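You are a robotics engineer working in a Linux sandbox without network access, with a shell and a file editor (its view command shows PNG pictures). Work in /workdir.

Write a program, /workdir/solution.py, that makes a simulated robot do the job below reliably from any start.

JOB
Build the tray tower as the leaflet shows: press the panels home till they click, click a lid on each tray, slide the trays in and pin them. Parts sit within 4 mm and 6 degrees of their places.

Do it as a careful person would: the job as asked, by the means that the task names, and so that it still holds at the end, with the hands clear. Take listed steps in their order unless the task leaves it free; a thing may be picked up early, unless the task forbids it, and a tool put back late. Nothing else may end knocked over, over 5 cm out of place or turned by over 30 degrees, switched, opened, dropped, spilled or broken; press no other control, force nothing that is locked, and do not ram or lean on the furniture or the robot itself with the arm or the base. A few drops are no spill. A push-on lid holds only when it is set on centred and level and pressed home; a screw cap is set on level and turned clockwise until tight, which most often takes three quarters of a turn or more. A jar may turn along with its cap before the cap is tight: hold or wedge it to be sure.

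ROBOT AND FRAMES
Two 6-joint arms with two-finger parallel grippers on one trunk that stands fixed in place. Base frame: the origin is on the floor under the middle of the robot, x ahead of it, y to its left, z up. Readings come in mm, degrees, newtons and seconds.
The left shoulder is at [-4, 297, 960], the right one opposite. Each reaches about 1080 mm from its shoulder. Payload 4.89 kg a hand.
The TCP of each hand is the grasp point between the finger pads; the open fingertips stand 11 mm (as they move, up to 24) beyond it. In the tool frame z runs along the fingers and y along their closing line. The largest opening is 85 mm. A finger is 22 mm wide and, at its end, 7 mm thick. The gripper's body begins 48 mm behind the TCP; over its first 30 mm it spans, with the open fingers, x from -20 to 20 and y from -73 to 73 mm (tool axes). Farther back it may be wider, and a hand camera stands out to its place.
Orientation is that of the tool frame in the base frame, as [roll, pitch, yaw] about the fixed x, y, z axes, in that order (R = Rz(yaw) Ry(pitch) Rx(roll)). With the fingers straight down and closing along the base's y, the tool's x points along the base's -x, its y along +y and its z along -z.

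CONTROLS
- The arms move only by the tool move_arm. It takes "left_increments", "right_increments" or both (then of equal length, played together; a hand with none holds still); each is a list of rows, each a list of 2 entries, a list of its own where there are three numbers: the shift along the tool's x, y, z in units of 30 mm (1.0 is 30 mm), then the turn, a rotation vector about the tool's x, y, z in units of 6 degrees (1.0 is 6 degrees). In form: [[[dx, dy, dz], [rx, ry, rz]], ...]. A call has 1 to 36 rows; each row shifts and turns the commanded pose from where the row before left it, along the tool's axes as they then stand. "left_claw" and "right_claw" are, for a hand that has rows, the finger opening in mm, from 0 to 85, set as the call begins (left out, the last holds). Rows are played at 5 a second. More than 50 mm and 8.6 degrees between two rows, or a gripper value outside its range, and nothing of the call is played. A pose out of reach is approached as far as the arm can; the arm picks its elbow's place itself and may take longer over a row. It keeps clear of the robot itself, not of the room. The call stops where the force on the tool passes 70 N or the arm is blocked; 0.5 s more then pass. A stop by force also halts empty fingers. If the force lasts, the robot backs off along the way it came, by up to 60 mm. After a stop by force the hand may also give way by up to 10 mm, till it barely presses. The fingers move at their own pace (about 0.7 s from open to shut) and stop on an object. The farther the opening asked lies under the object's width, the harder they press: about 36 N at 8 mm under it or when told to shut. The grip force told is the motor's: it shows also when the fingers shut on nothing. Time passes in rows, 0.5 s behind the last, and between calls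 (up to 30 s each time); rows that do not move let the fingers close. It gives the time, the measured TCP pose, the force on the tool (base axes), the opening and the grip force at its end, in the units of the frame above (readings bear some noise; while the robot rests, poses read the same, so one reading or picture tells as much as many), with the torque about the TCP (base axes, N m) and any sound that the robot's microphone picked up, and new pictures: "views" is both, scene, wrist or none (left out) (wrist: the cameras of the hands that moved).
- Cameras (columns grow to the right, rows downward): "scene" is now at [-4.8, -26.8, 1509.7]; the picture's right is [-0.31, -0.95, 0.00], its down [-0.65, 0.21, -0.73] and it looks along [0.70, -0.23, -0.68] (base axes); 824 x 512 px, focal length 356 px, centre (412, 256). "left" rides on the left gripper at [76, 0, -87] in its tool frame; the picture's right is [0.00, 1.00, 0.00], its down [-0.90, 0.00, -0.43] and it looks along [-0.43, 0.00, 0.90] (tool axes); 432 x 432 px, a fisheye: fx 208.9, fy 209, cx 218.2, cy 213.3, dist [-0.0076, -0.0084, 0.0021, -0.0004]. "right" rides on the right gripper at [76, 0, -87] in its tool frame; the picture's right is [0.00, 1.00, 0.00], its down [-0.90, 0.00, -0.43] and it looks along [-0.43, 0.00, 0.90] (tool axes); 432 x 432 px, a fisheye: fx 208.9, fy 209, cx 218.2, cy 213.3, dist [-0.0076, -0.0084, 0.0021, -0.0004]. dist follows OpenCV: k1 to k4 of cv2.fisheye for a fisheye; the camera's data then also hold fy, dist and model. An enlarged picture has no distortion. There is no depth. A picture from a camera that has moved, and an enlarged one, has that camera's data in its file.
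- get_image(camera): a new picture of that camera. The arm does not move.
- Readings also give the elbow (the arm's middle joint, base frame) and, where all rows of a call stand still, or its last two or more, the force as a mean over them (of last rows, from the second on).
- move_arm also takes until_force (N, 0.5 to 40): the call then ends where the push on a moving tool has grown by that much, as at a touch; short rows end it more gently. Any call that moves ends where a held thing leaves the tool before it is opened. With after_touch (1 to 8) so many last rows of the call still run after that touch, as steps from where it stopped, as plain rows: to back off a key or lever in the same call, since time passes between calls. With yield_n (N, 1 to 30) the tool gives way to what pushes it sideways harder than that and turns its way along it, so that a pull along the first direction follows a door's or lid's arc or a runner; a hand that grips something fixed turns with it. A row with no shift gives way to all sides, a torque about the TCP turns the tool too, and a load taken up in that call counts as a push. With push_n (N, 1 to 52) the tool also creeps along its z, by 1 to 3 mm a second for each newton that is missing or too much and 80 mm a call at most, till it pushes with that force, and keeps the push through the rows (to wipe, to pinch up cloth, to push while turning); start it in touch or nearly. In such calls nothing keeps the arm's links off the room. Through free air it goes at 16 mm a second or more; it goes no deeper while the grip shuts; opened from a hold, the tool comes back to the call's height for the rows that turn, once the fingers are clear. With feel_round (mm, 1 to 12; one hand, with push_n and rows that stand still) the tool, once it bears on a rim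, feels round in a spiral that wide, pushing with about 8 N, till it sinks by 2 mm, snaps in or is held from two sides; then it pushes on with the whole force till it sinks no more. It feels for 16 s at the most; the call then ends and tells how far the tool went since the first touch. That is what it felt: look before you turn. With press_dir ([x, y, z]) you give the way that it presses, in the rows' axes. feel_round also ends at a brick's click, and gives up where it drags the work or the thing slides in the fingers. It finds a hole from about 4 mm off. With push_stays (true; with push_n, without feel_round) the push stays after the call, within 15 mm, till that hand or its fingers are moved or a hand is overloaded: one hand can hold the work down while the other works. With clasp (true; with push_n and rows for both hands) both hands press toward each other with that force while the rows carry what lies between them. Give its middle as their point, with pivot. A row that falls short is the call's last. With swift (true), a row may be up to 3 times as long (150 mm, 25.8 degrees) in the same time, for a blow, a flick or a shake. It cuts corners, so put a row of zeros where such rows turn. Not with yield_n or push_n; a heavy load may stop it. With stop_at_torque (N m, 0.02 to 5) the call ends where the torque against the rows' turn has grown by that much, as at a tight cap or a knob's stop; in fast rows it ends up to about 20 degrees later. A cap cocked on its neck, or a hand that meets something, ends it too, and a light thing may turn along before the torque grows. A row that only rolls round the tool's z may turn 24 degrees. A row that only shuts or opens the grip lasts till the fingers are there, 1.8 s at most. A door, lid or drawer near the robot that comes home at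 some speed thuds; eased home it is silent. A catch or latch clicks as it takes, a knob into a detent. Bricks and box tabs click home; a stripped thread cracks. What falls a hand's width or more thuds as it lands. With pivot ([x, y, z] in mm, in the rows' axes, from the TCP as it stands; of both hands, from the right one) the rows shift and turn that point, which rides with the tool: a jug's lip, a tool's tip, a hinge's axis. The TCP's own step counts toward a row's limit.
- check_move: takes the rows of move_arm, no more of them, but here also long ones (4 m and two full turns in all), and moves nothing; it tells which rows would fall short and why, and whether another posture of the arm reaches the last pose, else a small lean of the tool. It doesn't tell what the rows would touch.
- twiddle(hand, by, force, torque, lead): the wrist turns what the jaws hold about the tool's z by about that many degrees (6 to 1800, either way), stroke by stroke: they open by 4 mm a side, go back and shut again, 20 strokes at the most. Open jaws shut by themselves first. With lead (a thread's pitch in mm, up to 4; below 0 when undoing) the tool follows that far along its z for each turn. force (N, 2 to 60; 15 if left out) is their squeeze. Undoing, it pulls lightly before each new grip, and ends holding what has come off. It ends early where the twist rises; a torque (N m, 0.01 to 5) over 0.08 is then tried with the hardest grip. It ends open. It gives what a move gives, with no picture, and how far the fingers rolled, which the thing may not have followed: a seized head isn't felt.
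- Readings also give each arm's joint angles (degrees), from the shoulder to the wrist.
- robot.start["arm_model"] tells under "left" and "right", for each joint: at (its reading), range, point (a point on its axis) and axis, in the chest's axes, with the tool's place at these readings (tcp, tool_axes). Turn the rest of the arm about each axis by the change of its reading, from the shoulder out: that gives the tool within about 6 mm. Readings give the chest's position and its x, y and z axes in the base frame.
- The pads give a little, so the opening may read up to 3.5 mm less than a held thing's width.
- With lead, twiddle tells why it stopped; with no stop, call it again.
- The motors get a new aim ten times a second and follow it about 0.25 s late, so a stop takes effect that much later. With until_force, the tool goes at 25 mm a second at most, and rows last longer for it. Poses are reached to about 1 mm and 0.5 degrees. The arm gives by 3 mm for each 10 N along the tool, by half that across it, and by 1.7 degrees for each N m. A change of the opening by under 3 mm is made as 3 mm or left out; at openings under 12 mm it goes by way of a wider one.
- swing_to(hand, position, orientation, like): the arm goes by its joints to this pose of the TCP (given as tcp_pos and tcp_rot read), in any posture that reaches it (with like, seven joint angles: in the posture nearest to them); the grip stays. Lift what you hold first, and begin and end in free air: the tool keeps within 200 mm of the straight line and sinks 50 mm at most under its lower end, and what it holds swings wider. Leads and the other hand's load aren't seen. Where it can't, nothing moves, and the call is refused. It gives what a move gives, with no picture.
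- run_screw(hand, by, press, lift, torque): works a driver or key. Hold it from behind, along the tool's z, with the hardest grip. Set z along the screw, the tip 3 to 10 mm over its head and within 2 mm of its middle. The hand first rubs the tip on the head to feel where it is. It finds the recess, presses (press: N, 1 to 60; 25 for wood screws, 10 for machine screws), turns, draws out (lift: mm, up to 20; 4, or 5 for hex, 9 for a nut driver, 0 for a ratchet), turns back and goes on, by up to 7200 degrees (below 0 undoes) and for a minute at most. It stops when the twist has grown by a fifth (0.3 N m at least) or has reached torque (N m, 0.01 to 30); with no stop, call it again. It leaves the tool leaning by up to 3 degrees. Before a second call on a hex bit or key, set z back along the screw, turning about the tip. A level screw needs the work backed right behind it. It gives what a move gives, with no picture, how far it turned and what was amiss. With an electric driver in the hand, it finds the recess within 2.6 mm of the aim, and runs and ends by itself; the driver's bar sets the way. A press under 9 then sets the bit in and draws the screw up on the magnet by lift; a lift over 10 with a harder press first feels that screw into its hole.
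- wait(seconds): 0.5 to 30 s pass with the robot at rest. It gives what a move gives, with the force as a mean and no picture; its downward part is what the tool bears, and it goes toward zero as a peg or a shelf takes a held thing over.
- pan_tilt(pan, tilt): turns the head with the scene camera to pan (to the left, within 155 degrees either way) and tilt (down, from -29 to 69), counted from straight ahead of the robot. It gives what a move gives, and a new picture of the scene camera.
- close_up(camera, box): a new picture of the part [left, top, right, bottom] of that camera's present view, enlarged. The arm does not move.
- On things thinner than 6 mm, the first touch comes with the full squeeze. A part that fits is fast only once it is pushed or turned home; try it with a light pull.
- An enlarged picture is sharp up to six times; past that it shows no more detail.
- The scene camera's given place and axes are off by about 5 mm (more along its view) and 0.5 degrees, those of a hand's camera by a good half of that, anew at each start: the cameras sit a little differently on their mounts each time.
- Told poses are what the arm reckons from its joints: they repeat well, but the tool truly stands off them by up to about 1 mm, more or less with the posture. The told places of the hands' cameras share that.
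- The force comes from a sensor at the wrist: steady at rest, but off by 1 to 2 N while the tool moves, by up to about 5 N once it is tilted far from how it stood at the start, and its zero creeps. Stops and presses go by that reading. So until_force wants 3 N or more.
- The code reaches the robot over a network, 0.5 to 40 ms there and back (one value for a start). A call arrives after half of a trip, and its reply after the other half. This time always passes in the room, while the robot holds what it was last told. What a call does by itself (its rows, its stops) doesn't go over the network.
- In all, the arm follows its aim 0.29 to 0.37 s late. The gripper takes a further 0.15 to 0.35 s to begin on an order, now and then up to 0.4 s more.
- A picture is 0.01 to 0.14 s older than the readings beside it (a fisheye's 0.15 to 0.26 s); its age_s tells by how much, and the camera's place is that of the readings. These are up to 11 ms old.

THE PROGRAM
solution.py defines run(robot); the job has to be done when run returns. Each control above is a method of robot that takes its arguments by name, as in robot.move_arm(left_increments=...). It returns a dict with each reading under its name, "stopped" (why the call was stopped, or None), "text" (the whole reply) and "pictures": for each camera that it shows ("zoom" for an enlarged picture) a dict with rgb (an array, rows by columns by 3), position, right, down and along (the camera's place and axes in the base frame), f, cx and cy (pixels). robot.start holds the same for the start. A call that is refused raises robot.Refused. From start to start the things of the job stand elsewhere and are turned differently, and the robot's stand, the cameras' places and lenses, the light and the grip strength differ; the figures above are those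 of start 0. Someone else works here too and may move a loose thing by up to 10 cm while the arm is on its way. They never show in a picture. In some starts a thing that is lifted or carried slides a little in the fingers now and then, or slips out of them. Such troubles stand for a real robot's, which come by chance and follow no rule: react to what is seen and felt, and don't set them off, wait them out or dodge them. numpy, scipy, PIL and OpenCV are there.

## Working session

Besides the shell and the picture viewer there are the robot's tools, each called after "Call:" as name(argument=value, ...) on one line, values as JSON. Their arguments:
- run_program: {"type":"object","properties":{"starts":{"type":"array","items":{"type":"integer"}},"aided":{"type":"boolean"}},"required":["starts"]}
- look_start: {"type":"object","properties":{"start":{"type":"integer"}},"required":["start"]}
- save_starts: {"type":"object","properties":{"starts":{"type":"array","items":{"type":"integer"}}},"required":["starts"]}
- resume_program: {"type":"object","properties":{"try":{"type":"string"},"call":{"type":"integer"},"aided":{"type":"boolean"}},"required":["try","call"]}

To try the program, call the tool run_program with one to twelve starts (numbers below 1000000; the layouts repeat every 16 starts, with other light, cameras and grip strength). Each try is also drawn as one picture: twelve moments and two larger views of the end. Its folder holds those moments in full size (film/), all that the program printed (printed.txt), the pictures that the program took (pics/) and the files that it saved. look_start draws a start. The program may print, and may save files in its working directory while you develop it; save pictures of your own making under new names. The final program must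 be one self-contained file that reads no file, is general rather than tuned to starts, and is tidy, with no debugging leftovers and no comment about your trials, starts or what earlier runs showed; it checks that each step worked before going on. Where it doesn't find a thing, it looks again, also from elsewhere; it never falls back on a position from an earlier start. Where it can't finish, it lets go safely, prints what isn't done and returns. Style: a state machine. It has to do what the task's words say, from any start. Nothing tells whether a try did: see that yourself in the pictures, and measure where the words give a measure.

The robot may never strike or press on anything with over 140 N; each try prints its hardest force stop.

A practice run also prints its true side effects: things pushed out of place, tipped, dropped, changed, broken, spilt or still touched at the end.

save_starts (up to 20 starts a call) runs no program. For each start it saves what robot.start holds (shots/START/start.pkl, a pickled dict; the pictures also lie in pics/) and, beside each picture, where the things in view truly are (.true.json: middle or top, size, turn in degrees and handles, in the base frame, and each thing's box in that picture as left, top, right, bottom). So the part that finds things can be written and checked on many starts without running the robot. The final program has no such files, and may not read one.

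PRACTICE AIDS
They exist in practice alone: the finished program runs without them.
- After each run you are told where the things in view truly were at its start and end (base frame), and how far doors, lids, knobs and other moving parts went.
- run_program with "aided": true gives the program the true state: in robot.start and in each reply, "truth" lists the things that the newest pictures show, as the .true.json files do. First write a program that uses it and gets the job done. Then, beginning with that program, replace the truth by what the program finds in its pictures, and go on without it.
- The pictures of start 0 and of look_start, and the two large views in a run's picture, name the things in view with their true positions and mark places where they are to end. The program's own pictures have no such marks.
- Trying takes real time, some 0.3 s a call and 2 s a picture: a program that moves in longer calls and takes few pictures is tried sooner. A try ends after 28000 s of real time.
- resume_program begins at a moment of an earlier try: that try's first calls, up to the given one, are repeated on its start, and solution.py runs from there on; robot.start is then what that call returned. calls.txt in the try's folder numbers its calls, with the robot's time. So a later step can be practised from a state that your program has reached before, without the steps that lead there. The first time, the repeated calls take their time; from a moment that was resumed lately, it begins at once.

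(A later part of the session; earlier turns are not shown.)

```bash
cd /workdir && cat src/i_builder.py
```

```text
# ---------------------------------------------------------------- the state machine

STEPS = PANELS + ("top",) + TRAYS + ("pin",)
HARDEST_PRESS = 56.0
MOST_TRIES = 24   # moves and setbacks for one step of the leaflet
MOST_MISSES = 3   # failed tries at a seat, before the thing is put down and taken anew
PROBES = ((0, 0), (1.3, 0), (-1.3, 0), (0, 1.1), (0, -1.1), (2.6, 0), (-2.6, 0), (0, 2.2), (0, -2.2), (4, 0), (-4, 0))


def make_parts():
    """All things, in the order in which they are best looked for."""
    parts = {name: Thing(name) for name in ("rack", "block") + TRAYS + ("leaflet", "base", "top") + PANELS + ("pin",)}
    parts.update({f"lid {number}": Thing(f"lid {number}", "lid") for number in range(1, len(TRAYS) + 1)})
    for name, offset in IN_HOLDER.items():
        parts[name].put(offset, parts["block" if name == "pin" else "rack"])
    return parts


class Builder:
    """Each state is a method that does one step, checks it and returns the next state, or raises a Setback."""

    def __init__(self, robot):
        self.link = Link(robot)
        self.parts = make_parts()
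        self.room = Room(list(self.parts.values()))
        self.hands = [Hand(name, self.link, self.room) for name in HANDS]
        for hand, other in zip(self.hands, reversed(self.hands)):
            hand.other = other
        self.eyes = Eyes(self.link, self.room, self.parts, self.hands)
        self.planner = Planner(self.room, self.parts, self.hands)
        self.hand = None       # the one at work; the other rests
        self.move = None
        self.retreat = None    # where the hand backs off to if the present step fails
        self.focus = None      # where the present step takes place
        self.misses = 0        # failed tries at the seat with the present hold
        self.tries = Counter()

    def run(self):
        state = State.SURVEY
        while state is not State.DONE:
            try:
                debug("--", state.name, self.link.reading["clock"])
                state = getattr(self, state.name.lower())()
            except Setback as setback:
                print(f"{state.name.lower()}: {setback}")
                state = self.after_setback(state)
        undone = [name for name in STEPS if not self.parts[name].fitted]
        print("Not done: " + ", ".join(undone) if undone else "The tray tower is built and pinned.")

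    def step(self):
        """The part that the leaflet asks for next."""
        return next((name for name in STEPS if not self.parts[name].fitted), None)

    def after_setback(self, state):
        task = "finish" if state is State.FINISH else "survey" if state is State.SURVEY else self.step()
        self.tries[task] += 1
        if task == "finish":
            return State.FINISH if self.tries[task] < 3 else State.DONE
        if task == "survey":
            return State.SURVEY if self.tries[task] < 5 else State.DONE
        return State.RECOVER if self.tries[task] < MOST_TRIES else State.FINISH

    # ---- helpers

    def lost(self):
        return [thing.name for thing in self.room.missing() if thing.kind != "leaflet"]

    def choose_rest(self, hand):
        """Parks the hand where it hides the least of the table from the head."""
        table, area = self.room.table.place, self.eyes.work_area()
        side = np.sign(hand.foot[1])
        view = copy.copy(self.eyes.scene_lens)

        def hiding(tool):
            view.boxes, view.balls = [], hand.balls(tool)
            return view.hidden(area).mean() - 0.0002 * side * apply(inv(table), tool[:3, 3])[1]

        rests = [flat(*hand.foot[:2], height, heading(table) + side * swing) @ shift(x=out) @ pointing(0)
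                 for swing in range(-40, 70, 8) for out, height in ((380, 1180), (320, 1130))]
        for tool in sorted(rests, key=hiding):
            if self.room.margin(hand, [tool], OPEN) > 12:
                with suppress(NoWay):
                    hand.travel(tool)
                    return tool
        return hand.aim

    def park(self, hand):
        if difference(hand.aim, hand.rest)[0] > 10:
            hand.travel(hand.rest)

    def take_up(self, hand):
        """Makes this the hand at work."""
        self.park(hand.other)
        self.hand = self.planner.favourite = hand
        if not hand.calibrated:
            self.eyes.calibrate(hand)

    def tool_at(self, off=(0, 0, 0)):
        """The tool pose that puts the held thing this far from its seat."""
        return self.move.seat.place(off) @ inv(self.move.thing.offset)

    def gone_in(self):
        """How far the held thing is from its seat, along the seat's axes."""
        seat = self.move.seat
        return (self.move.thing.place[:3, 3] - seat.place()[:3, 3]) @ seat.frame[:3, :3]

    def holding(self):
        grasp, gap = self.move.grasp, self.hand.gap
        return 8 < gap < grasp.opening - 3 if grasp.askew else max(1.2, grasp.width - 5) < gap < grasp.width + 3

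    def check_hold(self):
        if not self.holding():
            raise Setback(f"the {self.move.thing.name} is not held as it should be")

    def confirm(self, thing, picture, refine=True):
        """Makes sure that the place of a thing is known exactly."""
        if self.eyes.locate(thing, picture, refine=refine) in (Sight.GONE, Sight.DOUBTFUL):
            self.focus = thing.place[:3, 3]
            thing.go_missing()
            raise Setback(f"the {thing.name} is not where it was")
        if thing.doubt > 2 * EXACT:
            raise Setback(f"the {thing.name} does not show well")

    def look_at_seat(self, refine):
        """Measures the held thing and what it is to go on, in one picture."""
        thing, seat, hand, _ = self.move
        self.check_hold()
        host = seat.parent and seat.parent.root
        picture = hand.picture(np.vstack([apply(each.place, each.wire()) for each in (thing, host) if each]))
        if self.eyes.see_load(hand, picture) in (Sight.GONE, Sight.DOUBTFUL) and seat.action is not State.LAY:
            raise self.miss("does not sit in the fingers as it should")
        if host and seat.action is not State.SLIDE:
            self.confirm(host, picture, refine)

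    def miss(self, what):
        self.misses += 1
        return Setback(f"the {self.move.thing.name} {what}")

    def probes(self):
        """Shifts round the seat, first along the way in which the fingers hold the thing least surely."""
        ways = unit(self.hand.aim[:3, :2].T * (1, 1, 0)) @ self.move.seat.frame[:3, :3]
        return np.array(PROBES) @ ways

    def lower(self, depth, step):
        """Lowers the held thing to this height over its seat. Tells whether something bore it before."""
        unloaded = self.hand.force
        while self.gone_in()[2] > depth:
            self.hand.slide_by((0, 0, -np.clip(self.gone_in()[2] + 0.5, step, 4.5)), 1.5)
            debug("down", self.gone_in(), self.hand.force - unloaded)
            self.check_hold()
            if (self.hand.force - unloaded)[2] > 2.5:
                return self.gone_in()[2] > depth
        return False

    def enter(self):
        """Brings the held thing past the rim of its seat, or else to where it has sunk the deepest."""
        thing, seat, hand, _ = self.move
        over, heights, clicks = seat.lead_in[-1][2] - 2, [], self.link.clicks
        for probe in self.probes():
            hand.settle(self.tool_at(probe + (0, 0, over)), thing.offset[:3, 3])
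            if not self.lower(max(over - 8, over / 2), 2) or self.link.clicks > clicks:
                return
            heights.append((self.gone_in()[2] + 0.2 * np.linalg.norm(probe), tuple(probe)))
            hand.slide_by((0, 0, over - self.gone_in()[2] + 1), 3)
        hand.settle(self.tool_at(np.add(min(heights)[1], (0, 0, over))), thing.offset[:3, 3])

    def set_down(self):
        """Lowers the held thing until something bears it. Tells whether that is its seat."""
        return self.lower(-18, 1.5) and self.gone_in()[2] < 6

    # ---- states

    def survey(self):
        """Finds the table, takes the arms out of the head's view and looks for all things."""
        tries = self.tries["survey"]
        pan, tilt = self.link.robot.start["head pan, tilt"]
        first = self.link.robot.start if not tries else self.link.call("pan_tilt", pan=pan + (12, -12, 25, -25)[tries - 1], tilt=tilt)
        self.eyes.find_table(first["pictures"]["scene"])
        rests = [self.choose_rest(hand) for hand in self.hands]
        self.eyes.find_table(self.link.picture("scene", None, None))
        self.eyes.scan_scene()
        for hand, rest in zip(self.hands, rests):
            hand.rests_at(rest)
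        middle = apply(self.room.table.place, (200, 330, 0))
        self.hand = self.planner.favourite = min(self.hands, key=lambda hand: np.linalg.norm(hand.foot - middle))
        return State.SEARCH

    def search(self):
        """Looks for what is missing from ever new places, then measures what only the head has seen."""
        hand = self.hand
        if self.focus is not None:
            self.eyes.look_over(hand, self.focus)
        if self.lost():
            if not hand.load:
                self.park(hand)
            self.eyes.scan_scene()
        for spot in itertools.product((170, 380), (400, 180, 650), [0]):
            if self.lost():
                self.eyes.look_over(hand, apply(self.room.table.place, spot))
        if self.parts["base"].known:
            self.take_up(hand)
        for thing in self.room.standing():
            if thing.known and thing.doubt > HAND_DOUBT and not hand.load:
                self.eyes.look_over(hand, thing.place[:3, 3])
        if self.lost():
            raise Setback("cannot find: " + ", ".join(self.lost()))
        return State.PLAN

    def plan(self):
        """Chooses the next move; with a thing in hand, whether to go on with it or to put it away."""
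        if self.hand.load:
            thing, seat, hand, grasp = self.move
            if self.misses >= MOST_MISSES or self.planner.seat_margin(hand, thing, grasp._replace(tool=inv(thing.offset)), seat) < -3:
                self.planner.note_failure(self.move)
                self.move = self.move._replace(seat=self.planner.put_away(self.move) or seat)
                self.misses = 0
            return State.CARRY
        self.tries[self.step()] += 1
        if self.step() is None or self.tries[self.step()] > MOST_TRIES:
            return State.FINISH
        move = self.planner.next_move(self.step())
        if move is None:
            raise Setback(f"no hand gets at the {self.step()} part")
        debug("move", move.thing.name, move.seat.parent and move.seat.parent.name, move.hand.name, move.grasp[1:],
              self.planner.pick_margin(move.hand, move.thing, move.grasp), self.planner.seat_margin(move.hand, move.thing, move.grasp, move.seat))
        self.take_up(move.hand)
        self.move, self.misses = move, 0
        return State.PICK

    def pick(self):
        """Looks at the thing from just over it, takes it and lifts it."""
        thing, _, hand, grasp = self.move
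        root = thing.root
        self.focus = thing.place[:3, 3]
        self.planner.note_failure(self.move)
        if in_tower(thing):
            self.confirm(root, self.eyes.tower_picture(hand))
        hand.travel(shift(*approach(thing)) @ thing.place @ grasp.tool, grasp.opening)
        if not in_tower(thing):
            self.confirm(root, hand.picture(apply(root.place, root.wire())))
        if self.planner.pick_margin(hand, thing, grasp) < -2:
            return State.PLAN
        tool, way_out = thing.place @ grasp.tool, lift(thing)
        self.retreat = shift(*approach(thing)) @ tool
        hand.play(line(hand.aim, self.retreat, 10) + line(self.retreat, shift(*0.64 * approach(thing)) @ tool, 10), still=0)
        if hand.play(line(hand.aim, tool, 5), until_force=8):
            raise Setback(f"the fingers meet something on their way down to the {thing.name}")
        hand.settle(tool, (0, 0, 0))
        hand.play([], gap=0, free=False)
        debug("grip", hand.gap, hand.force)
        self.check_hold()
        x, _, z, _, tilt, _ = to_twist(inv(tool) @ hand.place)
        thing.put(inv(grasp.tool @ from_twist(np.array([x, 0, z, 0, tilt, 0]))), hand)
        hand.load, self.retreat = thing, None
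        if hand.slide_by(way_out, 8):
            raise Setback(f"the {thing.name} does not come up")
        debug("lift", hand.gap, hand.force)
        self.check_hold()
        self.planner.forget_failure(self.move)
        return State.CARRY

    def carry(self):
        """Brings the thing up to its seat, looking at both on the way."""
        thing, seat, hand, _ = self.move
        self.focus = seat.place()[:3, 3]
        if seat.action is State.SLIDE:
            self.confirm(seat.parent, self.eyes.tower_picture(hand))
        hand.travel(self.tool_at(seat.lead_in[0]))
        self.look_at_seat(refine=True)
        for off in seat.lead_in[1:]:
            self.retreat = self.tool_at(seat.lead_in[0])
            if hand.play(line(hand.aim, self.retreat, 10) + line(self.retreat, self.tool_at(off), 8)):
                raise Setback(f"the {thing.name} does not get to its seat")
            self.look_at_seat(refine=False)
        return seat.action

    def press(self):
        """Sets the thing into its seat and presses, step by step, until it clicks."""
        thing, _, hand, _ = self.move
        clicks, unloaded, touch = self.link.clicks, hand.force, None
        self.enter()
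        while self.link.clicks == clicks:
            height, push = self.gone_in()[2], np.linalg.norm(hand.force - unloaded)
            debug("press", self.gone_in(), hand.force - unloaded, hand.gap)
            if touch is None and push > 10:
                touch = height
            if touch is not None and height < touch - 4:
                thing.put(inv(hand.place) @ shift(z=touch - 1 - height) @ thing.place, hand)
                raise self.miss("slides in the fingers as it is pressed")
            if push > (HARDEST_PRESS if height < 8 else 25) or height < -18:
                raise self.miss("does not click home")
            hand.slide_by((0, 0, -np.clip(height - 2, 3, 5)), 1.5)
            self.check_hold()
        debug("home", self.gone_in(), hand.force - unloaded)
        return State.RELEASE

    def slide(self):
        """Slides the tray along its rails until it meets the back."""
        thing, seat, hand, _ = self.move
        base = seat.parent
        hand.settle(self.tool_at(seat.lead_in[-1]), apply(thing.offset, (0, 44, 0)))
        self.retreat = self.tool_at((0, TRAY_ENTRY - 12, 4))
        for along, height in ((TRAY_ENTRY + 20, 7), (TRAY_ENTRY + 36, 2.5), (2.5, 1.5)):
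            stopped = hand.slide_by(base.place[:3, :3] @ ((0, along, height) - self.gone_in()), 5, until_force=7)
            debug("slide", self.gone_in(), hand.force @ base.place[:3, :3], stopped)
            self.check_hold()
            if (stopped and self.gone_in()[1] < -2) or (along == TRAY_ENTRY + 36 and self.eyes.tower_gives_way(hand)):
                raise self.miss("tray catches in the tower")
        if not self.set_down():
            raise self.miss("tray does not come to lie on its rails")
        return State.RELEASE

    def thread(self):
        """Lowers the pin through the handles, feeling round where it catches."""
        thing, seat, hand, _ = self.move
        hand.settle(self.tool_at((0, 0, 130)), thing.offset[:3, 3])
        self.retreat = self.tool_at(seat.lead_in[0])
        for probe in self.probes():
            if probe.any():
                hand.play(line(hand.aim, self.tool_at(probe + (0, 0, self.gone_in()[2] + 4)), 2), free=False)
            stopped = hand.slide_by((0, 0, -self.gone_in()[2] - 3), 4, until_force=6)
            debug("thread", self.gone_in(), hand.force, stopped)
            self.check_hold()
            if self.gone_in()[2] < 3:
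                return State.RELEASE
        raise self.miss("does not go through the handles")

    def lay(self):
        """Lowers the thing until the table or its holder bears it."""
        thing, seat, hand, _ = self.move
        self.retreat = self.tool_at(seat.lead_in[0])
        if seat.parent:
            self.enter()
        else:
            hand.settle(self.tool_at((0, 0, 20)), thing.offset[:3, 3])
        if not self.set_down():
            self.misses = MOST_MISSES
            raise Setback(f"the {thing.name} does not come to rest where it is put down")
        return State.RELEASE

    def release(self):
        """Eases off, opens and draws the hand clear."""
        thing, seat, hand, _ = self.move
        hand.play(line(hand.aim, hand.place, 5), free=False)
        hand.play([], gap=hand.gap + 10, free=False)
        thing.put(seat.offset if seat.parent else levelled(thing.place), seat.parent)
        hand.load, self.retreat = None, None
        hand.play(line(hand.aim, shift(*(seat.frame[:3, :3] @ seat.way_out)) @ hand.aim, 10))
        return State.CHECK

    def check(self):
        """Looks whether the thing has stayed where it was let go."""
        thing, seat, hand, _ = self.move
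        root = thing.root
        if seat.action is State.SLIDE:
            picture = self.eyes.tower_picture(hand)
            self.confirm(root, picture)
            self.eyes.see_tray(thing, picture)
            if thing.offset[1, 3] < seat.offset[1, 3] - 2:
                raise Setback(f"the {thing.name} tray stands out of the tower")
            thing.fitted = True
        else:
            thing.fitted = seat.parent is self.parts["base"]
            self.confirm(root, hand.picture(apply(root.place, root.wire())))
        return State.PLAN

    def recover(self):
        """Backs the hand off and takes stock of what it holds."""
        hand, retreat = self.hand, self.retreat
        self.retreat = None
        if hand.load and not self.holding():
            self.focus = hand.load.place[:3, 3]
            hand.load.go_missing()
            hand.load = None
        if self.move and not hand.load:
            hand.play([], gap=max(self.move.grasp.opening, hand.gap + 8), free=False)
        if retreat is not None:
            hand.play(line(hand.aim, retreat, 8))
        if hand.load and 0 < self.misses < MOST_MISSES and not self.room.missing():
            return State.PLAN
        hand.rise(200)
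        return State.SEARCH

    def finish(self):
        """Puts down what the hand may still hold, and takes the hands clear."""
        hand = self.hand
        if self.retreat is not None:
            self.recover()
        if hand.load:
            seat = self.planner.put_away(self.move)
            if seat is None:
                raise Setback(f"there is no place to put the {hand.load.name} down")
            self.move = self.move._replace(seat=seat)
            self.carry()
            self.lay()
            self.release()
        self.park(hand)
        return State.DONE


def run(robot):
    Builder(robot).run()
```

```bash
cd /workdir && ls dev runs | head -100 && cat dev/sub.py dev/dbg.py dev/drop.py dev/drop1.py
```

```text
dev:
S.py
b2.pkl
b2.py
b3.py
b4.py
bench.py
c1.py
d1.py
dbg.py
drop.py
drop1.py
e1.py
e2.py
e3.py
e4.py
e5.py
e6.py
e7.py
fall.py
flip.py
meas.py
mid.py
mont.py
nodbg.py
rect.py
show.py
sol_015.py
sol_016.py
sol_017.py
stat0.pkl
stat1.pkl
stat10.pkl
stat11.pkl
stat12.pkl
stat13.pkl
stat14.pkl
stat15.pkl
stat2.pkl
stat3.pkl
stat4.pkl
stat5.pkl
stat6.pkl
stat7.pkl
stat8.pkl
stat9.pkl
sub.py
sw.pkl
sw.py
sw2.py
t1.py
t2.py
t3.py
t5.py
tables.pkl
tfind.py
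tplan.py
util.py
v.py
world.py
x2.py
x3.py
x4.py
xlib.py
z.py

runs:
002_start2
003_start2
004_start2
005_start2
006_start2
007_start2
008_start2
009_start2
010_start2
011_start16
011_start17
011_start18
011_start19
011_start20
011_start21
011_start22
011_start23
012_start24
012_start25
012_start26
012_start27
012_start28
012_start29
012_start30
012_start31
013_start34
014_start32
014_start34
015_start32
015_start34
016_start32
016_start33
016_start35
def sub(f,a,b):
    f='/workdir/src/'+f; s=open(f).read(); assert s.count(a)==1,(f,a,s.count(a)); open(f,'w').write(s.replace(a,b))
def between(f,a,b,new):
    f='/workdir/src/'+f; s=open(f).read(); i=s.index(a); j=s.index(b,i); open(f,'w').write(s[:i]+new+s[j:])


import pickle, time as _t
np.set_printoptions(precision=2, suppress=True, linewidth=220)
_n = [0]
import builtins as _b
def _log(*a):
    with open('log.txt', 'a') as f: _b.print(*a, file=f)
def print(*a, **k):
    _log(*a)
    _n.append(0)
    if len(_n) < 8 or 'Not done' in str(a[0]) or 'is built' in str(a[0]): _b.print(*a)
_truth=[None]
_NAMES={'back':'tower back','purple':'purple tower side','teal':'teal tower side','top':'tower top','pin':'locking pin','base':'tower base','lid':'tray lid',**{c:c+' drill tray' for c in TRAYS}}
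def _miss(name, place):
    k=name.split()[0]; w=SHAPES[k].wire; c=apply(place,(w.min(0)+w.max(0))/2)
    ts=[t for t in (_truth[0] or []) if t['name']==_NAMES[k]]
    if not ts: return None,None
    t=min(ts,key=lambda t:np.linalg.norm(t['centre']-c)); return t['centre']-c,t
def debug(*a, fit=None, held=None):
    if held is not None and _truth[0]:
        d0,t=_miss(a[1],held[0]@held[1]); d1,_=_miss(a[1],fit.place)
        if t: a+=('TRUE-prior',(d0@held[0][:3,:3]).round(1),'-fit',(d1@held[0][:3,:3]).round(1),'tilt',t['tilt'],round(float(slant(fit.place)),1))
    tag = ''
    if fit is not None:
        pic = fit.pictures[0]
        if not hasattr(pic, 'tag'):
            _n[0] += 1; pic.tag = _n[0]; pic.fits = []
        pic.fits.append(dict(name=a[:2], place=fit.place, members=[(next((k for k, v in SHAPES.items() if v is s), None) or next(k + '*' for k, v in FALLEN_SHAPES.items() if v is s), o) for s, o in fit.members],
                             blockers=[(b.frame, b.half) for b in fit.blockers], play=fit.play, mount=fit.mount, prior=getattr(fit, 'prior', None), held=held, truth=_truth[0]))
        d = {k: v for k, v in pic.__dict__.items() if k != 'boxes'}
        d['rgb'] = pic.rgb.astype('uint8'); d['boxes'] = [(b.frame, b.half) for b in pic.boxes]
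        pickle.dump(d, open(f'f{pic.tag:03d}.pkl', 'wb')); tag = f'#{pic.tag}.{len(pic.fits)-1}'
    _log('  ', *[f'{x:.2f}' if isinstance(x, (float, np.floating)) else x for x in a], tag)
_fi = Fit.__init__
def _init(self, members, place, *a, **k):
    self.prior = place; _fi(self, members, place, *a, **k)
Fit.__init__ = _init
_call = Link.call
def _c(self, control, **k):
    r = _call(self, control, **k)
    if r.get('truth'): _truth[0]=r['truth']['things'] if isinstance(r['truth'],dict) else r['truth']
    ex = [l for l in r['text'].split('\n') if l.startswith('heard')]
    if ex or (r.get('stopped') and 'until_force' not in k): _log('     *', control, r.get('stopped'), ex)
    return r
Link.call = _c


# dev: induced drops.  DROPS: name -> list of path lengths (mm) after which the thing is let go
DROPS = {}
_play = Hand.play
def _dplay(self, path, gap=None, still=1, free=True, **o):
    path = list(path)
    if self.load is not getattr(self, '_held', None):
        self._held, self._way = self.load, 0.0
        key = self.load and (self.load.name if self.load.name in DROPS else self.load.kind)
        self._limit = DROPS[key].pop(0) if DROPS.get(key) else None
    if self.load and self._limit is not None and gap is None:
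        last = self.aim
        for i, tool in enumerate(path):
            self._way += np.linalg.norm(tool[:3, 3] - last[:3, 3]); last = tool
            if self._way > self._limit:
                if i > 1: _play(self, path[:i - 1], still=0, free=False)
                w = self.gap
                _play(self, path[max(i - 1, 0):i + 3], gap=w + 5, still=2)
                _play(self, [], gap=0)
                _log('   DROP', self.load.name, self._limit, self.place[:3, 3])
                self._limit = None
                return 'the held thing left the tool (induced)'
    return _play(self, path, gap, still, free, **o)
Hand.play = _dplay


def run(robot):
    b = Builder(robot); b.survey(); b.search()
    rng = np.random.default_rng(int(abs(robot.start['left_tcp_pos'][0]) * 10) + int(robot.start['pictures']['scene']['rgb'].sum()) % 1000)
    for name in ('back', 'purple', 'teal', 'pin', 'top', 'lid 1', 'yellow'):
        t = b.parts[name]
        DROPS[name] = [rng.choice([rng.uniform(25, 55), rng.uniform(55, 110), rng.uniform(55, 110), rng.uniform(110, 250)])]
        seats = lid_seats(b.parts['green']) if t.kind == 'lid' else tower_seats(b.parts['base'], name)
        b.planner.seat_margins = {}
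        move = b.planner.direct([t], seats, 0)
        if not move: _log('no move', name); continue
        try:
            b.take_up(move.hand); b.move = move
            if b.pick() is not State.CARRY: continue
            hand = b.hand
            hand.travel(b.tool_at(move.seat.lead_in[0]))
            hand.play([], gap=hand.gap + 5, still=3); hand.play([], gap=0); _log('   DROP at end', name)
        except Setback as e:
            _log('setback', e)
        hand = b.hand; focus = t.place[:3, 3]
        b.recover()
        for views in ([(0, 10, 340), (0, 25, 340), (0, 40, 420), (0, 55, 420)], [(60, 25, 340), (-60, 25, 340), (35, 40, 420), (-35, 40, 420)]):
            if hand.face(np.r_[focus[:2], TABLE_HEIGHT], views):
                p = hand.picture()
                f = Fit(b.room.table.members(), b.room.table.place, p, (1, 1, 1, .1, .1, .1), b.room.boxes())
                debug('shot', name, fit=f)
                pickle.dump(dict(table=b.room.table.place, things={x.name: x.place for x in b.room.things if x.known}, name=name, focus=focus), open(f'w{p.tag:03d}.pkl', 'wb'))
        for x in _truth[0]:
            if x['name'] == _NAMES[t.kind]: _log('   LANDED', name, x)
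```

```bash
cd /workdir && cat dev/fall.py dev/sw.py dev/sw2.py dev/util.py dev/tfind.py dev/tplan.py
```

```text
from v import *
from bench import NAMES
def scenes(runs='018'):
    for r in sorted(glob.glob(f'/workdir/runs/{runs}*')):
        W=sorted(glob.glob(r+'/w*.pkl')); r=r.split('/')[-1]; by={}
        for w in W:
            d=pickle.load(open(w,'rb')); by.setdefault(d['name'],[]).append((int(w[-7:-4]),d))
        for name,l in by.items():
            pics=[loadf(r,n) for n,_ in l]; d=l[-1][1]; kind=name.split()[0]
            ts=[t for p in pics for t in p.fits[0]['truth'] if t['name']==NAMES[kind]]
            if not ts: continue
            if kind=='lid':
                known=np.array([P[:3,3] for k,P in d['things'].items() if k.startswith('lid')])
                ts=[max(ts,key=lambda t:np.linalg.norm(known[:,:2]-t['centre'][:2],axis=1).min())]
            yield dict(run=r,n=l[0][0],name=name,kind=kind,pics=pics,t=ts[-1],**{k:d[k] for k in('table','things','focus')})
if __name__=='__main__':
    for s in scenes():
        if s['kind'] not in PANELS+('pin',): continue
        o=[]
        for p in s['pics']:
            F=Finder(p,s['table'],[]); c=np.array(s['t']['centre'])
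            px=p.project(c+np.random.default_rng(0).uniform(-1,1,(1,30,3))*(0.5 if s['kind']=='pin' else 2))
            r,g,b=np.median(np.log(p.sample(px)+10)[0],axis=0)-F.ground; o.append(np.array([r-g,b-g,(r+g+b)/3]))
        print(s['kind'],s['run'][-2:],s['t']['tilt'],*o)
from fall import *
from multiprocessing import Pool
SC=list(scenes())
def setup(s):
    kind=s['kind']; mem=[(FALLEN_SHAPES[kind],EYE)]
    bx={k:[b.placed(P,3) for b in SHAPES[k.split()[0]].boxes] for k,P in s['things'].items()}
    pale=kind in('back','pin','top','lid')
    alike=[b for k in bx for b in bx[k] if k=='leaflet' or (kind in('top','lid','pin') and k.split()[0] in('base','top','lid','back'))]
    if kind in('pin','top','lid') and 'back' not in bx:   # dev only: the back that lies about
        for t in s['pics'][0].fits[0]['truth']:
            if t['name']=='tower back': alike.append(Box((-40,40),(-80,80),(-5,5),flat(*t['centre'],t['yaw'])))
    tall=[b for k in bx for b in bx[k] if k in PANELS+('pin','block')]
    return mem,alike,tall,[b.placed(P,0) for k,P in s['things'].items() for b in SHAPES[k.split()[0]].boxes]
def flips(shape):
    box=shape.boxes[0]; c=box.frame
    return [c@t@inv(c) for t in (EYE,turn('x',180),turn('y',180),turn('z',180))]
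def job(i):
    s=SC[i]; mem,alike,tall,bl=setup(s); t0=time.time()
    S_=Swarm(mem,s['pics'],s['table'],alike,tall); t1=time.time(); P=S_.poses(4); w=SHAPES[s['kind']].wire; mid=(w.min(0)+w.max(0))/2
    if s['kind'] in IN_HOLDER: P.append(s['things']['block' if s['kind']=='pin' else 'rack']@IN_HOLDER[s['kind']])
    e=[np.linalg.norm(apply(p,mid)-s['t']['centre']) for p in P]; t2=time.time()
    F=[Fit(mem,p@f,s['pics'][0],(6,6,6,6,6,6),bl,frame=p@f@shift(*mid),more_pictures=s['pics'][1:]) for p in P for f in flips(mem[0][0])[:1 if s['kind']=='pin' else 4]]
    sc=[f.count*(f.agreement-.5) for f in F]; o=np.argsort(sc)[::-1]; f=F[o[0]]
    return i,'%s %s %s tilt %d: %.0f  swarm err %s | fit err %s tilt %.0f a %.2f n %d #%d next %s t %.1f %.1f %.1f'%(s['run'][-2:],s['n'],s['kind'],s['t']['tilt'],slant(P[0]),np.round(e),(apply(f.place,mid)-s['t']['centre']).round(1),slant(f.place),f.agreement,f.count,o[0],np.round([sc[k] for k in o[:3]]),t1-t0,t2-t1,time.time()-t2),[f.place]+P
if __name__=='__main__':
    with Pool(2) as P: R=P.map(job,range(len(SC)))
    pickle.dump(R,open('sw.pkl','wb'))
    for i,l,_ in sorted(R,key=lambda r:SC[r[0]]['kind']): print(i,l)
from sw import *
R=pickle.load(open('sw.pkl','rb')); ims=[]
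for i in map(int,sys.argv[1:]):
    s=SC[i]; mem,alike,tall,bl=setup(s); W=Swarm(mem,s['pics'],s['table'],alike,tall)
    for v,p in zip(W.views,s['pics']):
        sg=v[1]; im=np.dstack([sg[0],sg[-1],sg[-1]]); im=(127+127*im).astype('uint8').copy()
        for col,pts in (((255,0,0),apply(inv(s['table'])@R[i][2][0],mem[0][0].wire)),((0,255,0),apply(inv(s['table']),[s['t']['centre']]))):
            w=pts-v[0]; c=(v[0][:2]-w[:,:2]*v[0][2]/w[:,2:])/2+1
            for a,b in c: cv2.circle(im,(int(b),int(a)),3 if col[1] else 0,col,-1)
        im=im[::-1,::-1].copy(); cv2.putText(im,f"{i} {s['kind']}",(4,16),0,.55,(255,255,0),1); ims.append(Image.fromarray(im))
mont(ims,'/workdir/m0.png',4)
import sys,time,pickle,json,glob; sys.path.insert(0,'/workdir/dev')
from S import *; import S
from xlib import tcp, down
from rect import loadp, rect; from mont import mont; from show import overlay
from PIL import Image, ImageDraw
np.set_printoptions(precision=2,suppress=True,linewidth=170)
def start(s): return pickle.load(open(f'/workdir/shots/{s}/start.pkl','rb'))
def truth(s):
    T={}
    for c in ['scene','left','right']:
        for t in json.load(open(f'/workdir/shots/{s}/pics/000_{c}.true.json'))['things']: T[(t['name'],tuple(t['centre']))]=t
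    return list(T.values())
from world import *
def family():
    T={n:Thing(n,SHAPES[n.rstrip('0123')]) for n in ('rack','block',*TRAYS,'leaflet','base','top','lid0','lid1','lid2','lid3',*PANELS,'pin')}
    for n in PANELS: T[n].put(IN_HOLDER[n],T['rack'])
    T['pin'].put(IN_HOLDER['pin'],T['block']); return T
if __name__=='__main__':
  ims=[]
  for s in map(int,sys.argv[2:]):
    try: d=zp(s,sys.argv[1])
    except Exception: continue
    p=pic(d,arms(s)); L=layout(s); T=d['table']; t0=time.time()
    sc=pic(zp(s,'scene'),arms(s)); f=Fit(SHAPES['table'],T,[sc],(15,15,.1,.1,.1,2)); out=f'{s} table {to_twist(inv(T)@f.place)[[0,1,5]]} q{f.quality:.2f}'; T=f.place
    things=family(); bl=[]; errs={}; fits=[]
    for n,t in things.items():
        if t.parent: continue
        f=Finder(p,T,bl).find(t.members())
        if f is None: errs[n]=None; continue
        t.put(f.place); bl=bl+[b for x in t.family() for b in x.boxes(2)]; fits.append(f)
        if n=='leaflet': errs[n]=(to_twist(inv(T)@f.place)[[0,1,5]],f.quality); continue
        ref=min((v for k,v in L.items() if k[:3]==n[:3] and (n[:3]=='lid' or k==n)),key=lambda v:np.linalg.norm(v[:3,3]-f.place[:3,3]))
        a=wrap(heading(f.place)-heading(ref)); per={'lid':180,'blo':90}.get(n[:3],360); a=(a+per/2)%per-per/2
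        errs[n]=(np.r_[(f.place-ref)[:2,3],a],f.quality)
    b=errs['base'][0]*(1,1,0) if errs['base'] else 0
    print(out,f'{time.time()-t0:.1f}s base',b); print('   ',' '.join(f'{n[:4]}:'+('NONE' if e is None else '%.0f,%.0f,%.0f/%.1f'%(*(e[0]-(b if n!='leaflet' else 0)),e[1])) for n,e in errs.items()))
    F=copy.copy(fits[0]); F.members=[(sh,t.place@o) for t in things.values() if t.parent is None and t.offset is not None for sh,o in t.members()]+[(SHAPES['table'],T)]; F.place=EYE; F.blockers=[]
    ims.append(overlay(S,F,zoom=1 if sys.argv[1]=='zoom' else 2))
  mont(ims[:4],'/workdir/m0.png',2)
from world import *
class FakeRobot:
    Refused=RuntimeError
    def __init__(s,st): s.start=st
def statics(s):
    import os
    fn=f'/workdir/dev/stat{s}.pkl'
    if os.path.exists(fn): return pickle.load(open(fn,'rb'))
    d=zp(s+16,'zoom'); p=pic(d,arms(s)); L=layout(s); A=[];B=[]
    for n in (*TRAYS,'base','top'):
        f=Fit([(SHAPES[n],EYE)],L[n],p,(30,30,8,.1,.1,4))
        if f.quality>.6: A.append(L[n][:3,3]); B.append(p.project(f.place[:3,3]))
    def res(x):
        p.frame=p.told@from_twist(x); return np.r_[(p.project(np.array(A))-B).ravel(),x/[5,5,12,.5,.5,.5]*.5]
    res(least_squares(res,np.zeros(6)).x)
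    T=Fit([(SHAPES['table'],EYE)],d['table'],p,(25,25,.1,.1,.1,2)).place
    bl=[b.placed(v,2) for k,v in L.items() for b in SHAPES[k.rstrip('0123')].boxes]+[b.placed(L['rack']@IN_HOLDER[n],4) for n in PANELS for b in SHAPES[n].boxes]
    G=Finder(p,T,bl).find([(SHAPES['leaflet'],EYE)],swing=35)
    if G is None: print('no leaflet',s); G=T@flat(455,480,0,0)
    pickle.dump((T,G),open(fn,'wb')); return T,G
def world(s):
    link=Link(FakeRobot(start(s))); parts=make_parts(); room=Room(list(parts.values()))
    T,G=statics(s); room.table.put(T); parts['leaflet'].put(G)
    for k,v in layout(s).items(): parts[k if k[:3]!='lid' else f'lid {int(k[3])+1}'].put(v)
    hands=[Hand(h,link,room) for h in HANDS]; hands[0].other,hands[1].other=hands[::-1]
    return link,parts,room,hands
def describe(m,pl):
    t=m.thing.place@m.grasp.tool; lean=np.degrees(np.arcsin(-m.grasp.tool[2,0]))
    where=m.seat.parent.name if m.seat.parent else 'TABLE(%.0f,%.0f)'%(np.linalg.norm(m.seat.offset[:2,3]-m.thing.place[:2,3]),wrap(heading(m.seat.offset)-heading(m.thing.place)))
    return f"{m.thing.name}>{where} {m.hand.name[0]} w{m.grasp.width} l{lean:.0f} m{min(pl.pick_margin(m.hand,m.thing,m.grasp),99):.0f}/{min(pl.seat_margin(m.hand,m.thing,m.grasp,m.seat),99):.0f}"
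def why(room,hand,tool,gap,load=None,beside=(),skip=None):
    j,sp,b=hand.arm.solve(tool[None]); lo,hi=hand.arm.limits.T; ot=apply(inv(room.table.place),b[0,:,:3]); r=b[0,:,3]
    t=dict(joint=3*np.minimum(j-lo-4,hi-j-4).min(),reach=sp[0]-7,swing=3*(62-abs(j[0,4]-90)),wall=(ot[:,1]-r-7).min(),tab=(ot[:,2]-r-12).min())
    if min(t.values())>-25:
        t['bare']=room.margin(hand,[tool],gap,load,ignore=room.things)
        for x in room.things:
            m=room.margin(hand,[tool],gap,load,ignore=[y for y in room.things if y is not x],beside=beside)
            if m<t['bare'] and x is not skip: t[x.name]=m
    k=min(t,key=t.get); return f'{k}{t[k]:.0f}'
def explain(pl,name):
    t=pl.parts[name]; room=pl.room
    if name in TRAYS and not t.children: t=[x for x in room.standing() if x.kind=='lid'][0]
    name=t.name; print(name,'open',pl.stands_well(pl.base,0),'at',apply(inv(room.table.place),t.place[:3,3]),heading(inv(room.table.place)@t.place))
    for h in pl.hands:
        print(h.name,' '.join(f'w{g.width}l{g.lean}:{why(room,h,t.place@g.tool,g.opening,beside=t.family(),skip=t)}' for g in grasps_of(t) if g.lean in (0,20,40,-20,-40) and (h is pl.favourite)))
if __name__=='__main__':
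  for s in map(int,sys.argv[1:]):
    link,parts,room,hands=world(s); T=room.table.place
    for h,out,off,z in ((hands[0],380,55 if heading(T)>20 else 30,1200),(hands[1],380,8,1200)):
        P=flat(h.foot[0],h.foot[1],z,heading(T)+off)@shift(x=out); y=apply(inv(T),P[:3,3])[1]; P=T@shift(y=max(0,230-y))@inv(T)@P
        h.rests_at(shift(*P[:3,3])@pointing(heading(T))); h.aim=h.rest
    pl=Planner(room,parts,hands); pl.favourite=min(hands,key=lambda h:np.linalg.norm(h.foot-apply(T,(200,330,0)))); pl.favourite.calibrated=True; out=[]; t0=time.time()
    for name in (*PANELS,'top',*TRAYS,'pin'):
        for k in range(6):
            t1=time.time(); m=pl.next_move(name)
            if m is None: explain(pl,name); out.append(f'{name} NONE!!!'); parts[name].put(IN_TOWER[name],parts['base']); parts[name].fitted=True; break
            ok=room.route(m.hand,m.hand.aim,shift(z=HOVER)@m.thing.place@m.grasp.tool,m.grasp.opening,None)
            out.append(describe(m,pl)+('' if ok else ' NOWAY!!!')+(f' [{time.time()-t1:.0f}s]' if time.time()-t1>3 else ''))
            m.thing.put(m.seat.offset,m.seat.parent); pl.favourite=m.hand; m.hand.calibrated=True; m.hand.other.aim=m.hand.other.rest; m.hand.aim=m.seat.place(m.seat.way_out)@m.grasp.tool
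            if m.seat.parent is parts['base']: m.thing.fitted=True; break
    print(s,f'{time.time()-t0:.0f}s','; '.join(out),flush=True)
```

```bash
cd /workdir && cat dev/flip.py dev/v.py dev/world.py dev/d1.py; ls runs | tail -32; grep -h "LANDED" runs/018*/log.txt | cut -c1-220 | head -5
```

```text
from v import *
import re
from multiprocessing import Pool
J=[]
for r in sorted(glob.glob('/workdir/runs/017*')):
    k=0
    for l in open(r+'/log.txt'):
        if re.match(r'   (locate top|locate base|cal )',l) and k<25: J.append((r.split('/')[-1],)+tuple(map(int,re.search(r'#(\d+)\.(\d+)',l).groups()))); k+=1
def job(j):
    p=loadf(*j[:2]); f=asfit(p,j[2]); o=[]
    if len(f.members)>1: return None
    kind=p.fits[j[2]]['members'][0][0]; c=4.5 if kind=='top' else 0
    for P in (f.prior,f.prior@shift(y=c)@turn('z',180)@shift(y=-c)):
        g=Fit(f.members,P,p,f.play,f.blockers); o+=[g.agreement,g.quality,g.count]
    return j,kind,p.scale(f.prior[:3,3]),o
with Pool(2) as P:
    R=[r for r in P.map(job,J) if r and r[3][2]>20]
for j,kind,s,o in sorted(R,key=lambda r:(r[1],r[3][0]-r[3][3])):
    if o[0]-o[3]<.08 or (kind=='top' and s>1.5): print(j[0][-2:],j[1],kind,'%.2f'%s,'a%.2f q%.2f n%d / a%.2f q%.2f n%d'%tuple(o))
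print(len(R))
"""v.py RUN n n n : overlays of the fits saved by dbg.py"""
from util import *
def mkbox(f,h): return Box(*[(-x,x) for x in h],f)
def loadf(run,n):
    d=pickle.load(open(glob.glob(f'/workdir/runs/{run}*/f{n:03d}.pkl')[0],'rb')); p=Picture.__new__(Picture); p.__dict__.update(d)
    p.rgb=p.rgb.astype('float32'); p.boxes=[mkbox(*b) for b in d['boxes']]; return p
def asfit(p,k):
    g=p.fits[k]; f=Fit.__new__(Fit); f.members=[(FALLEN_SHAPES[n[:-1]] if n[-1]=='*' else SHAPES[n],o) for n,o in g['members']]; f.place=g['place']; f.pictures=[p]; f.grain=max(1,p.scale(f.place[:3,3])/2.5)
    f.blockers=[mkbox(*b) for b in g['blockers']]; f.mount=g['mount']; f.play=g['play']; f.prior=g['prior']; return f
def refit(p,k,play=None,prior=None,**o):
    f=asfit(p,k); P=f.prior if prior is None else prior
    return Fit(f.members,P,p,f.play if play is None else play,f.blockers,frame=P@f.mount,**o)
def draw(fits,zoom=1.5,gamma=.7,label=''):
    pic=fits[0].pictures[0]; im=(255*(pic.rgb/255)**gamma).astype('uint8'); im=cv2.resize(im,None,fx=zoom,fy=zoom,interpolation=cv2.INTER_CUBIC)
    for f in fits:
        for t in f.traces(round(2*f.grain)):
            o,c=t.offsets(); o=o/f.grain
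            for p,a,b,ol in zip(t.pixels,o,c,t.silhouette):
                col=((0,255,0) if ol else (0,200,255)) if abs(a)<1.2 and b>.5 else (255,0,0); q=(p+.5)*zoom-.5
                cv2.circle(im,(int(q[0]*16),int(q[1]*16)),18,col,-1,cv2.LINE_AA,4)
    cv2.putText(im,label,(4,16),0,.55,(255,255,0),1); return Image.fromarray(im)
import os; RE=os.environ.get("RE")
if __name__=="__main__":
    ims=[]; run=sys.argv[1]
    for a in sys.argv[2:]:
        if '_' in a: run=a; continue
        p=loadf(run,int(a)); ims.append(draw([(refit if RE else asfit)(p,k) for k in range(len(p.fits))],1.25,label=run+' '+a))
    mont(ims,'/workdir/m0.png',3 if len(ims)!=4 else 2)
from util import *
def zp(s,n):
    return pickle.load(open(glob.glob(f'/workdir/runs/01[12]_start{s}/z_{n}.pkl')[0],'rb'))
def poses(tr):
    """truth list -> dict name -> pose"""
    P={}; k=0
    for t in tr:
        n=t['name']; c=t['centre']; F=flat(c[0],c[1],740,t['yaw'])
        if n=='tower base': P['base']=F
        elif n=='tower top': P['top']=F@shift(y=-4.25)
        elif n=='tray lid': P[f'lid{k}']=F; k+=1
        elif 'drill tray' in n: P[n.split()[0]]=F@shift(y=15)
        elif n=='tower back': P['rack']=F
        elif n=='locking pin': P['block']=F
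    return P
def layout(s): return poses(truth(s%16))
def pic(d,arms=None):
    boxes=[];balls=None
    if 'T' in d: boxes=[b.placed(d['T'],1.5) for b in gripper_boxes(d['gap'])[:-1]]
    elif arms:
        boxes=[b.placed(T,4) for T,g in d['hands'].values() for b in gripper_boxes(g)]
        balls=np.vstack([arms[h].solve(T)[2]+(0,0,0,8) for h,(T,g) in d['hands'].items()])
    return Picture(d,EYE,boxes,balls)
def arms(s):
    st=start(s%16); return {h:Arm(st['arm_model'][h],np.array(st['chest position'])) for h in HANDS}
from v import *
ims=[]
for r in sys.argv[2:]:
    for w in sorted(glob.glob(f'/workdir/runs/{r}*/w*.pkl'))[::2]:
        n=int(w[-7:-4]); d=pickle.load(open(w,'rb'))
        if d['name'] not in sys.argv[1].split(','): continue
        p=loadf(r,n); im=cv2.resize((255*(p.rgb/255)**.8).astype('uint8')[20:330,40:390],None,fx=1.15,fy=1.15)
        cv2.putText(im,f"{r[-2:]} {n} {d['name']}",(4,16),0,.55,(255,255,0),1); ims.append(Image.fromarray(im))
mont(ims,'/workdir/m0.png',4)
014_start32
014_start34
015_start32
015_start34
016_start32
016_start33
016_start35
016_start36
016_start37
016_start38
016_start39
016_start40
017_start36
017_start41
017_start42
017_start43
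017_start44
017_start45
017_start46
017_start47
017_start48
017_start49
017_start50
017_start51
018_start16
018_start17
018_start18
018_start20
018_start21
018_start22
018_start23
018_start24
   LANDED back {'name': 'tower back', 'centre': [726.0, 18.0, 743.0], 'size': [68.0, 6.0, 151.0], 'yaw': -87.0, 'tilt': 90, 'foot_top_z': [740.0, 746.0]}
   LANDED purple {'name': 'purple tower side', 'centre': [808.0, -199.0, 763.0], 'size': [11.0, 90.0, 151.0], 'yaw': 121.0, 'tilt': 90, 'foot_top_z': [758.0, 769.0]}
   LANDED teal {'name': 'teal tower side', 'centre': [760.0, 9.0, 757.0], 'size': [11.0, 90.0, 151.0], 'yaw': 5.0, 'tilt': 97, 'foot_top_z': [741.0, 773.0]}
   LANDED pin {'name': 'locking pin', 'centre': [685.0, 88.0, 815.0], 'size': [18.0, 18.0, 140.0], 'yaw': -83.0, 'tilt': 2, 'foot_top_z': [745.0, 885.0]}
   LANDED top {'name': 'tower top', 'centre': [699.0, -83.0, 754.0], 'size': [83.0, 99.0, 28.0], 'yaw': 76.0, 'tilt': 0, 'foot_top_z': [740.0, 768.0]}
```

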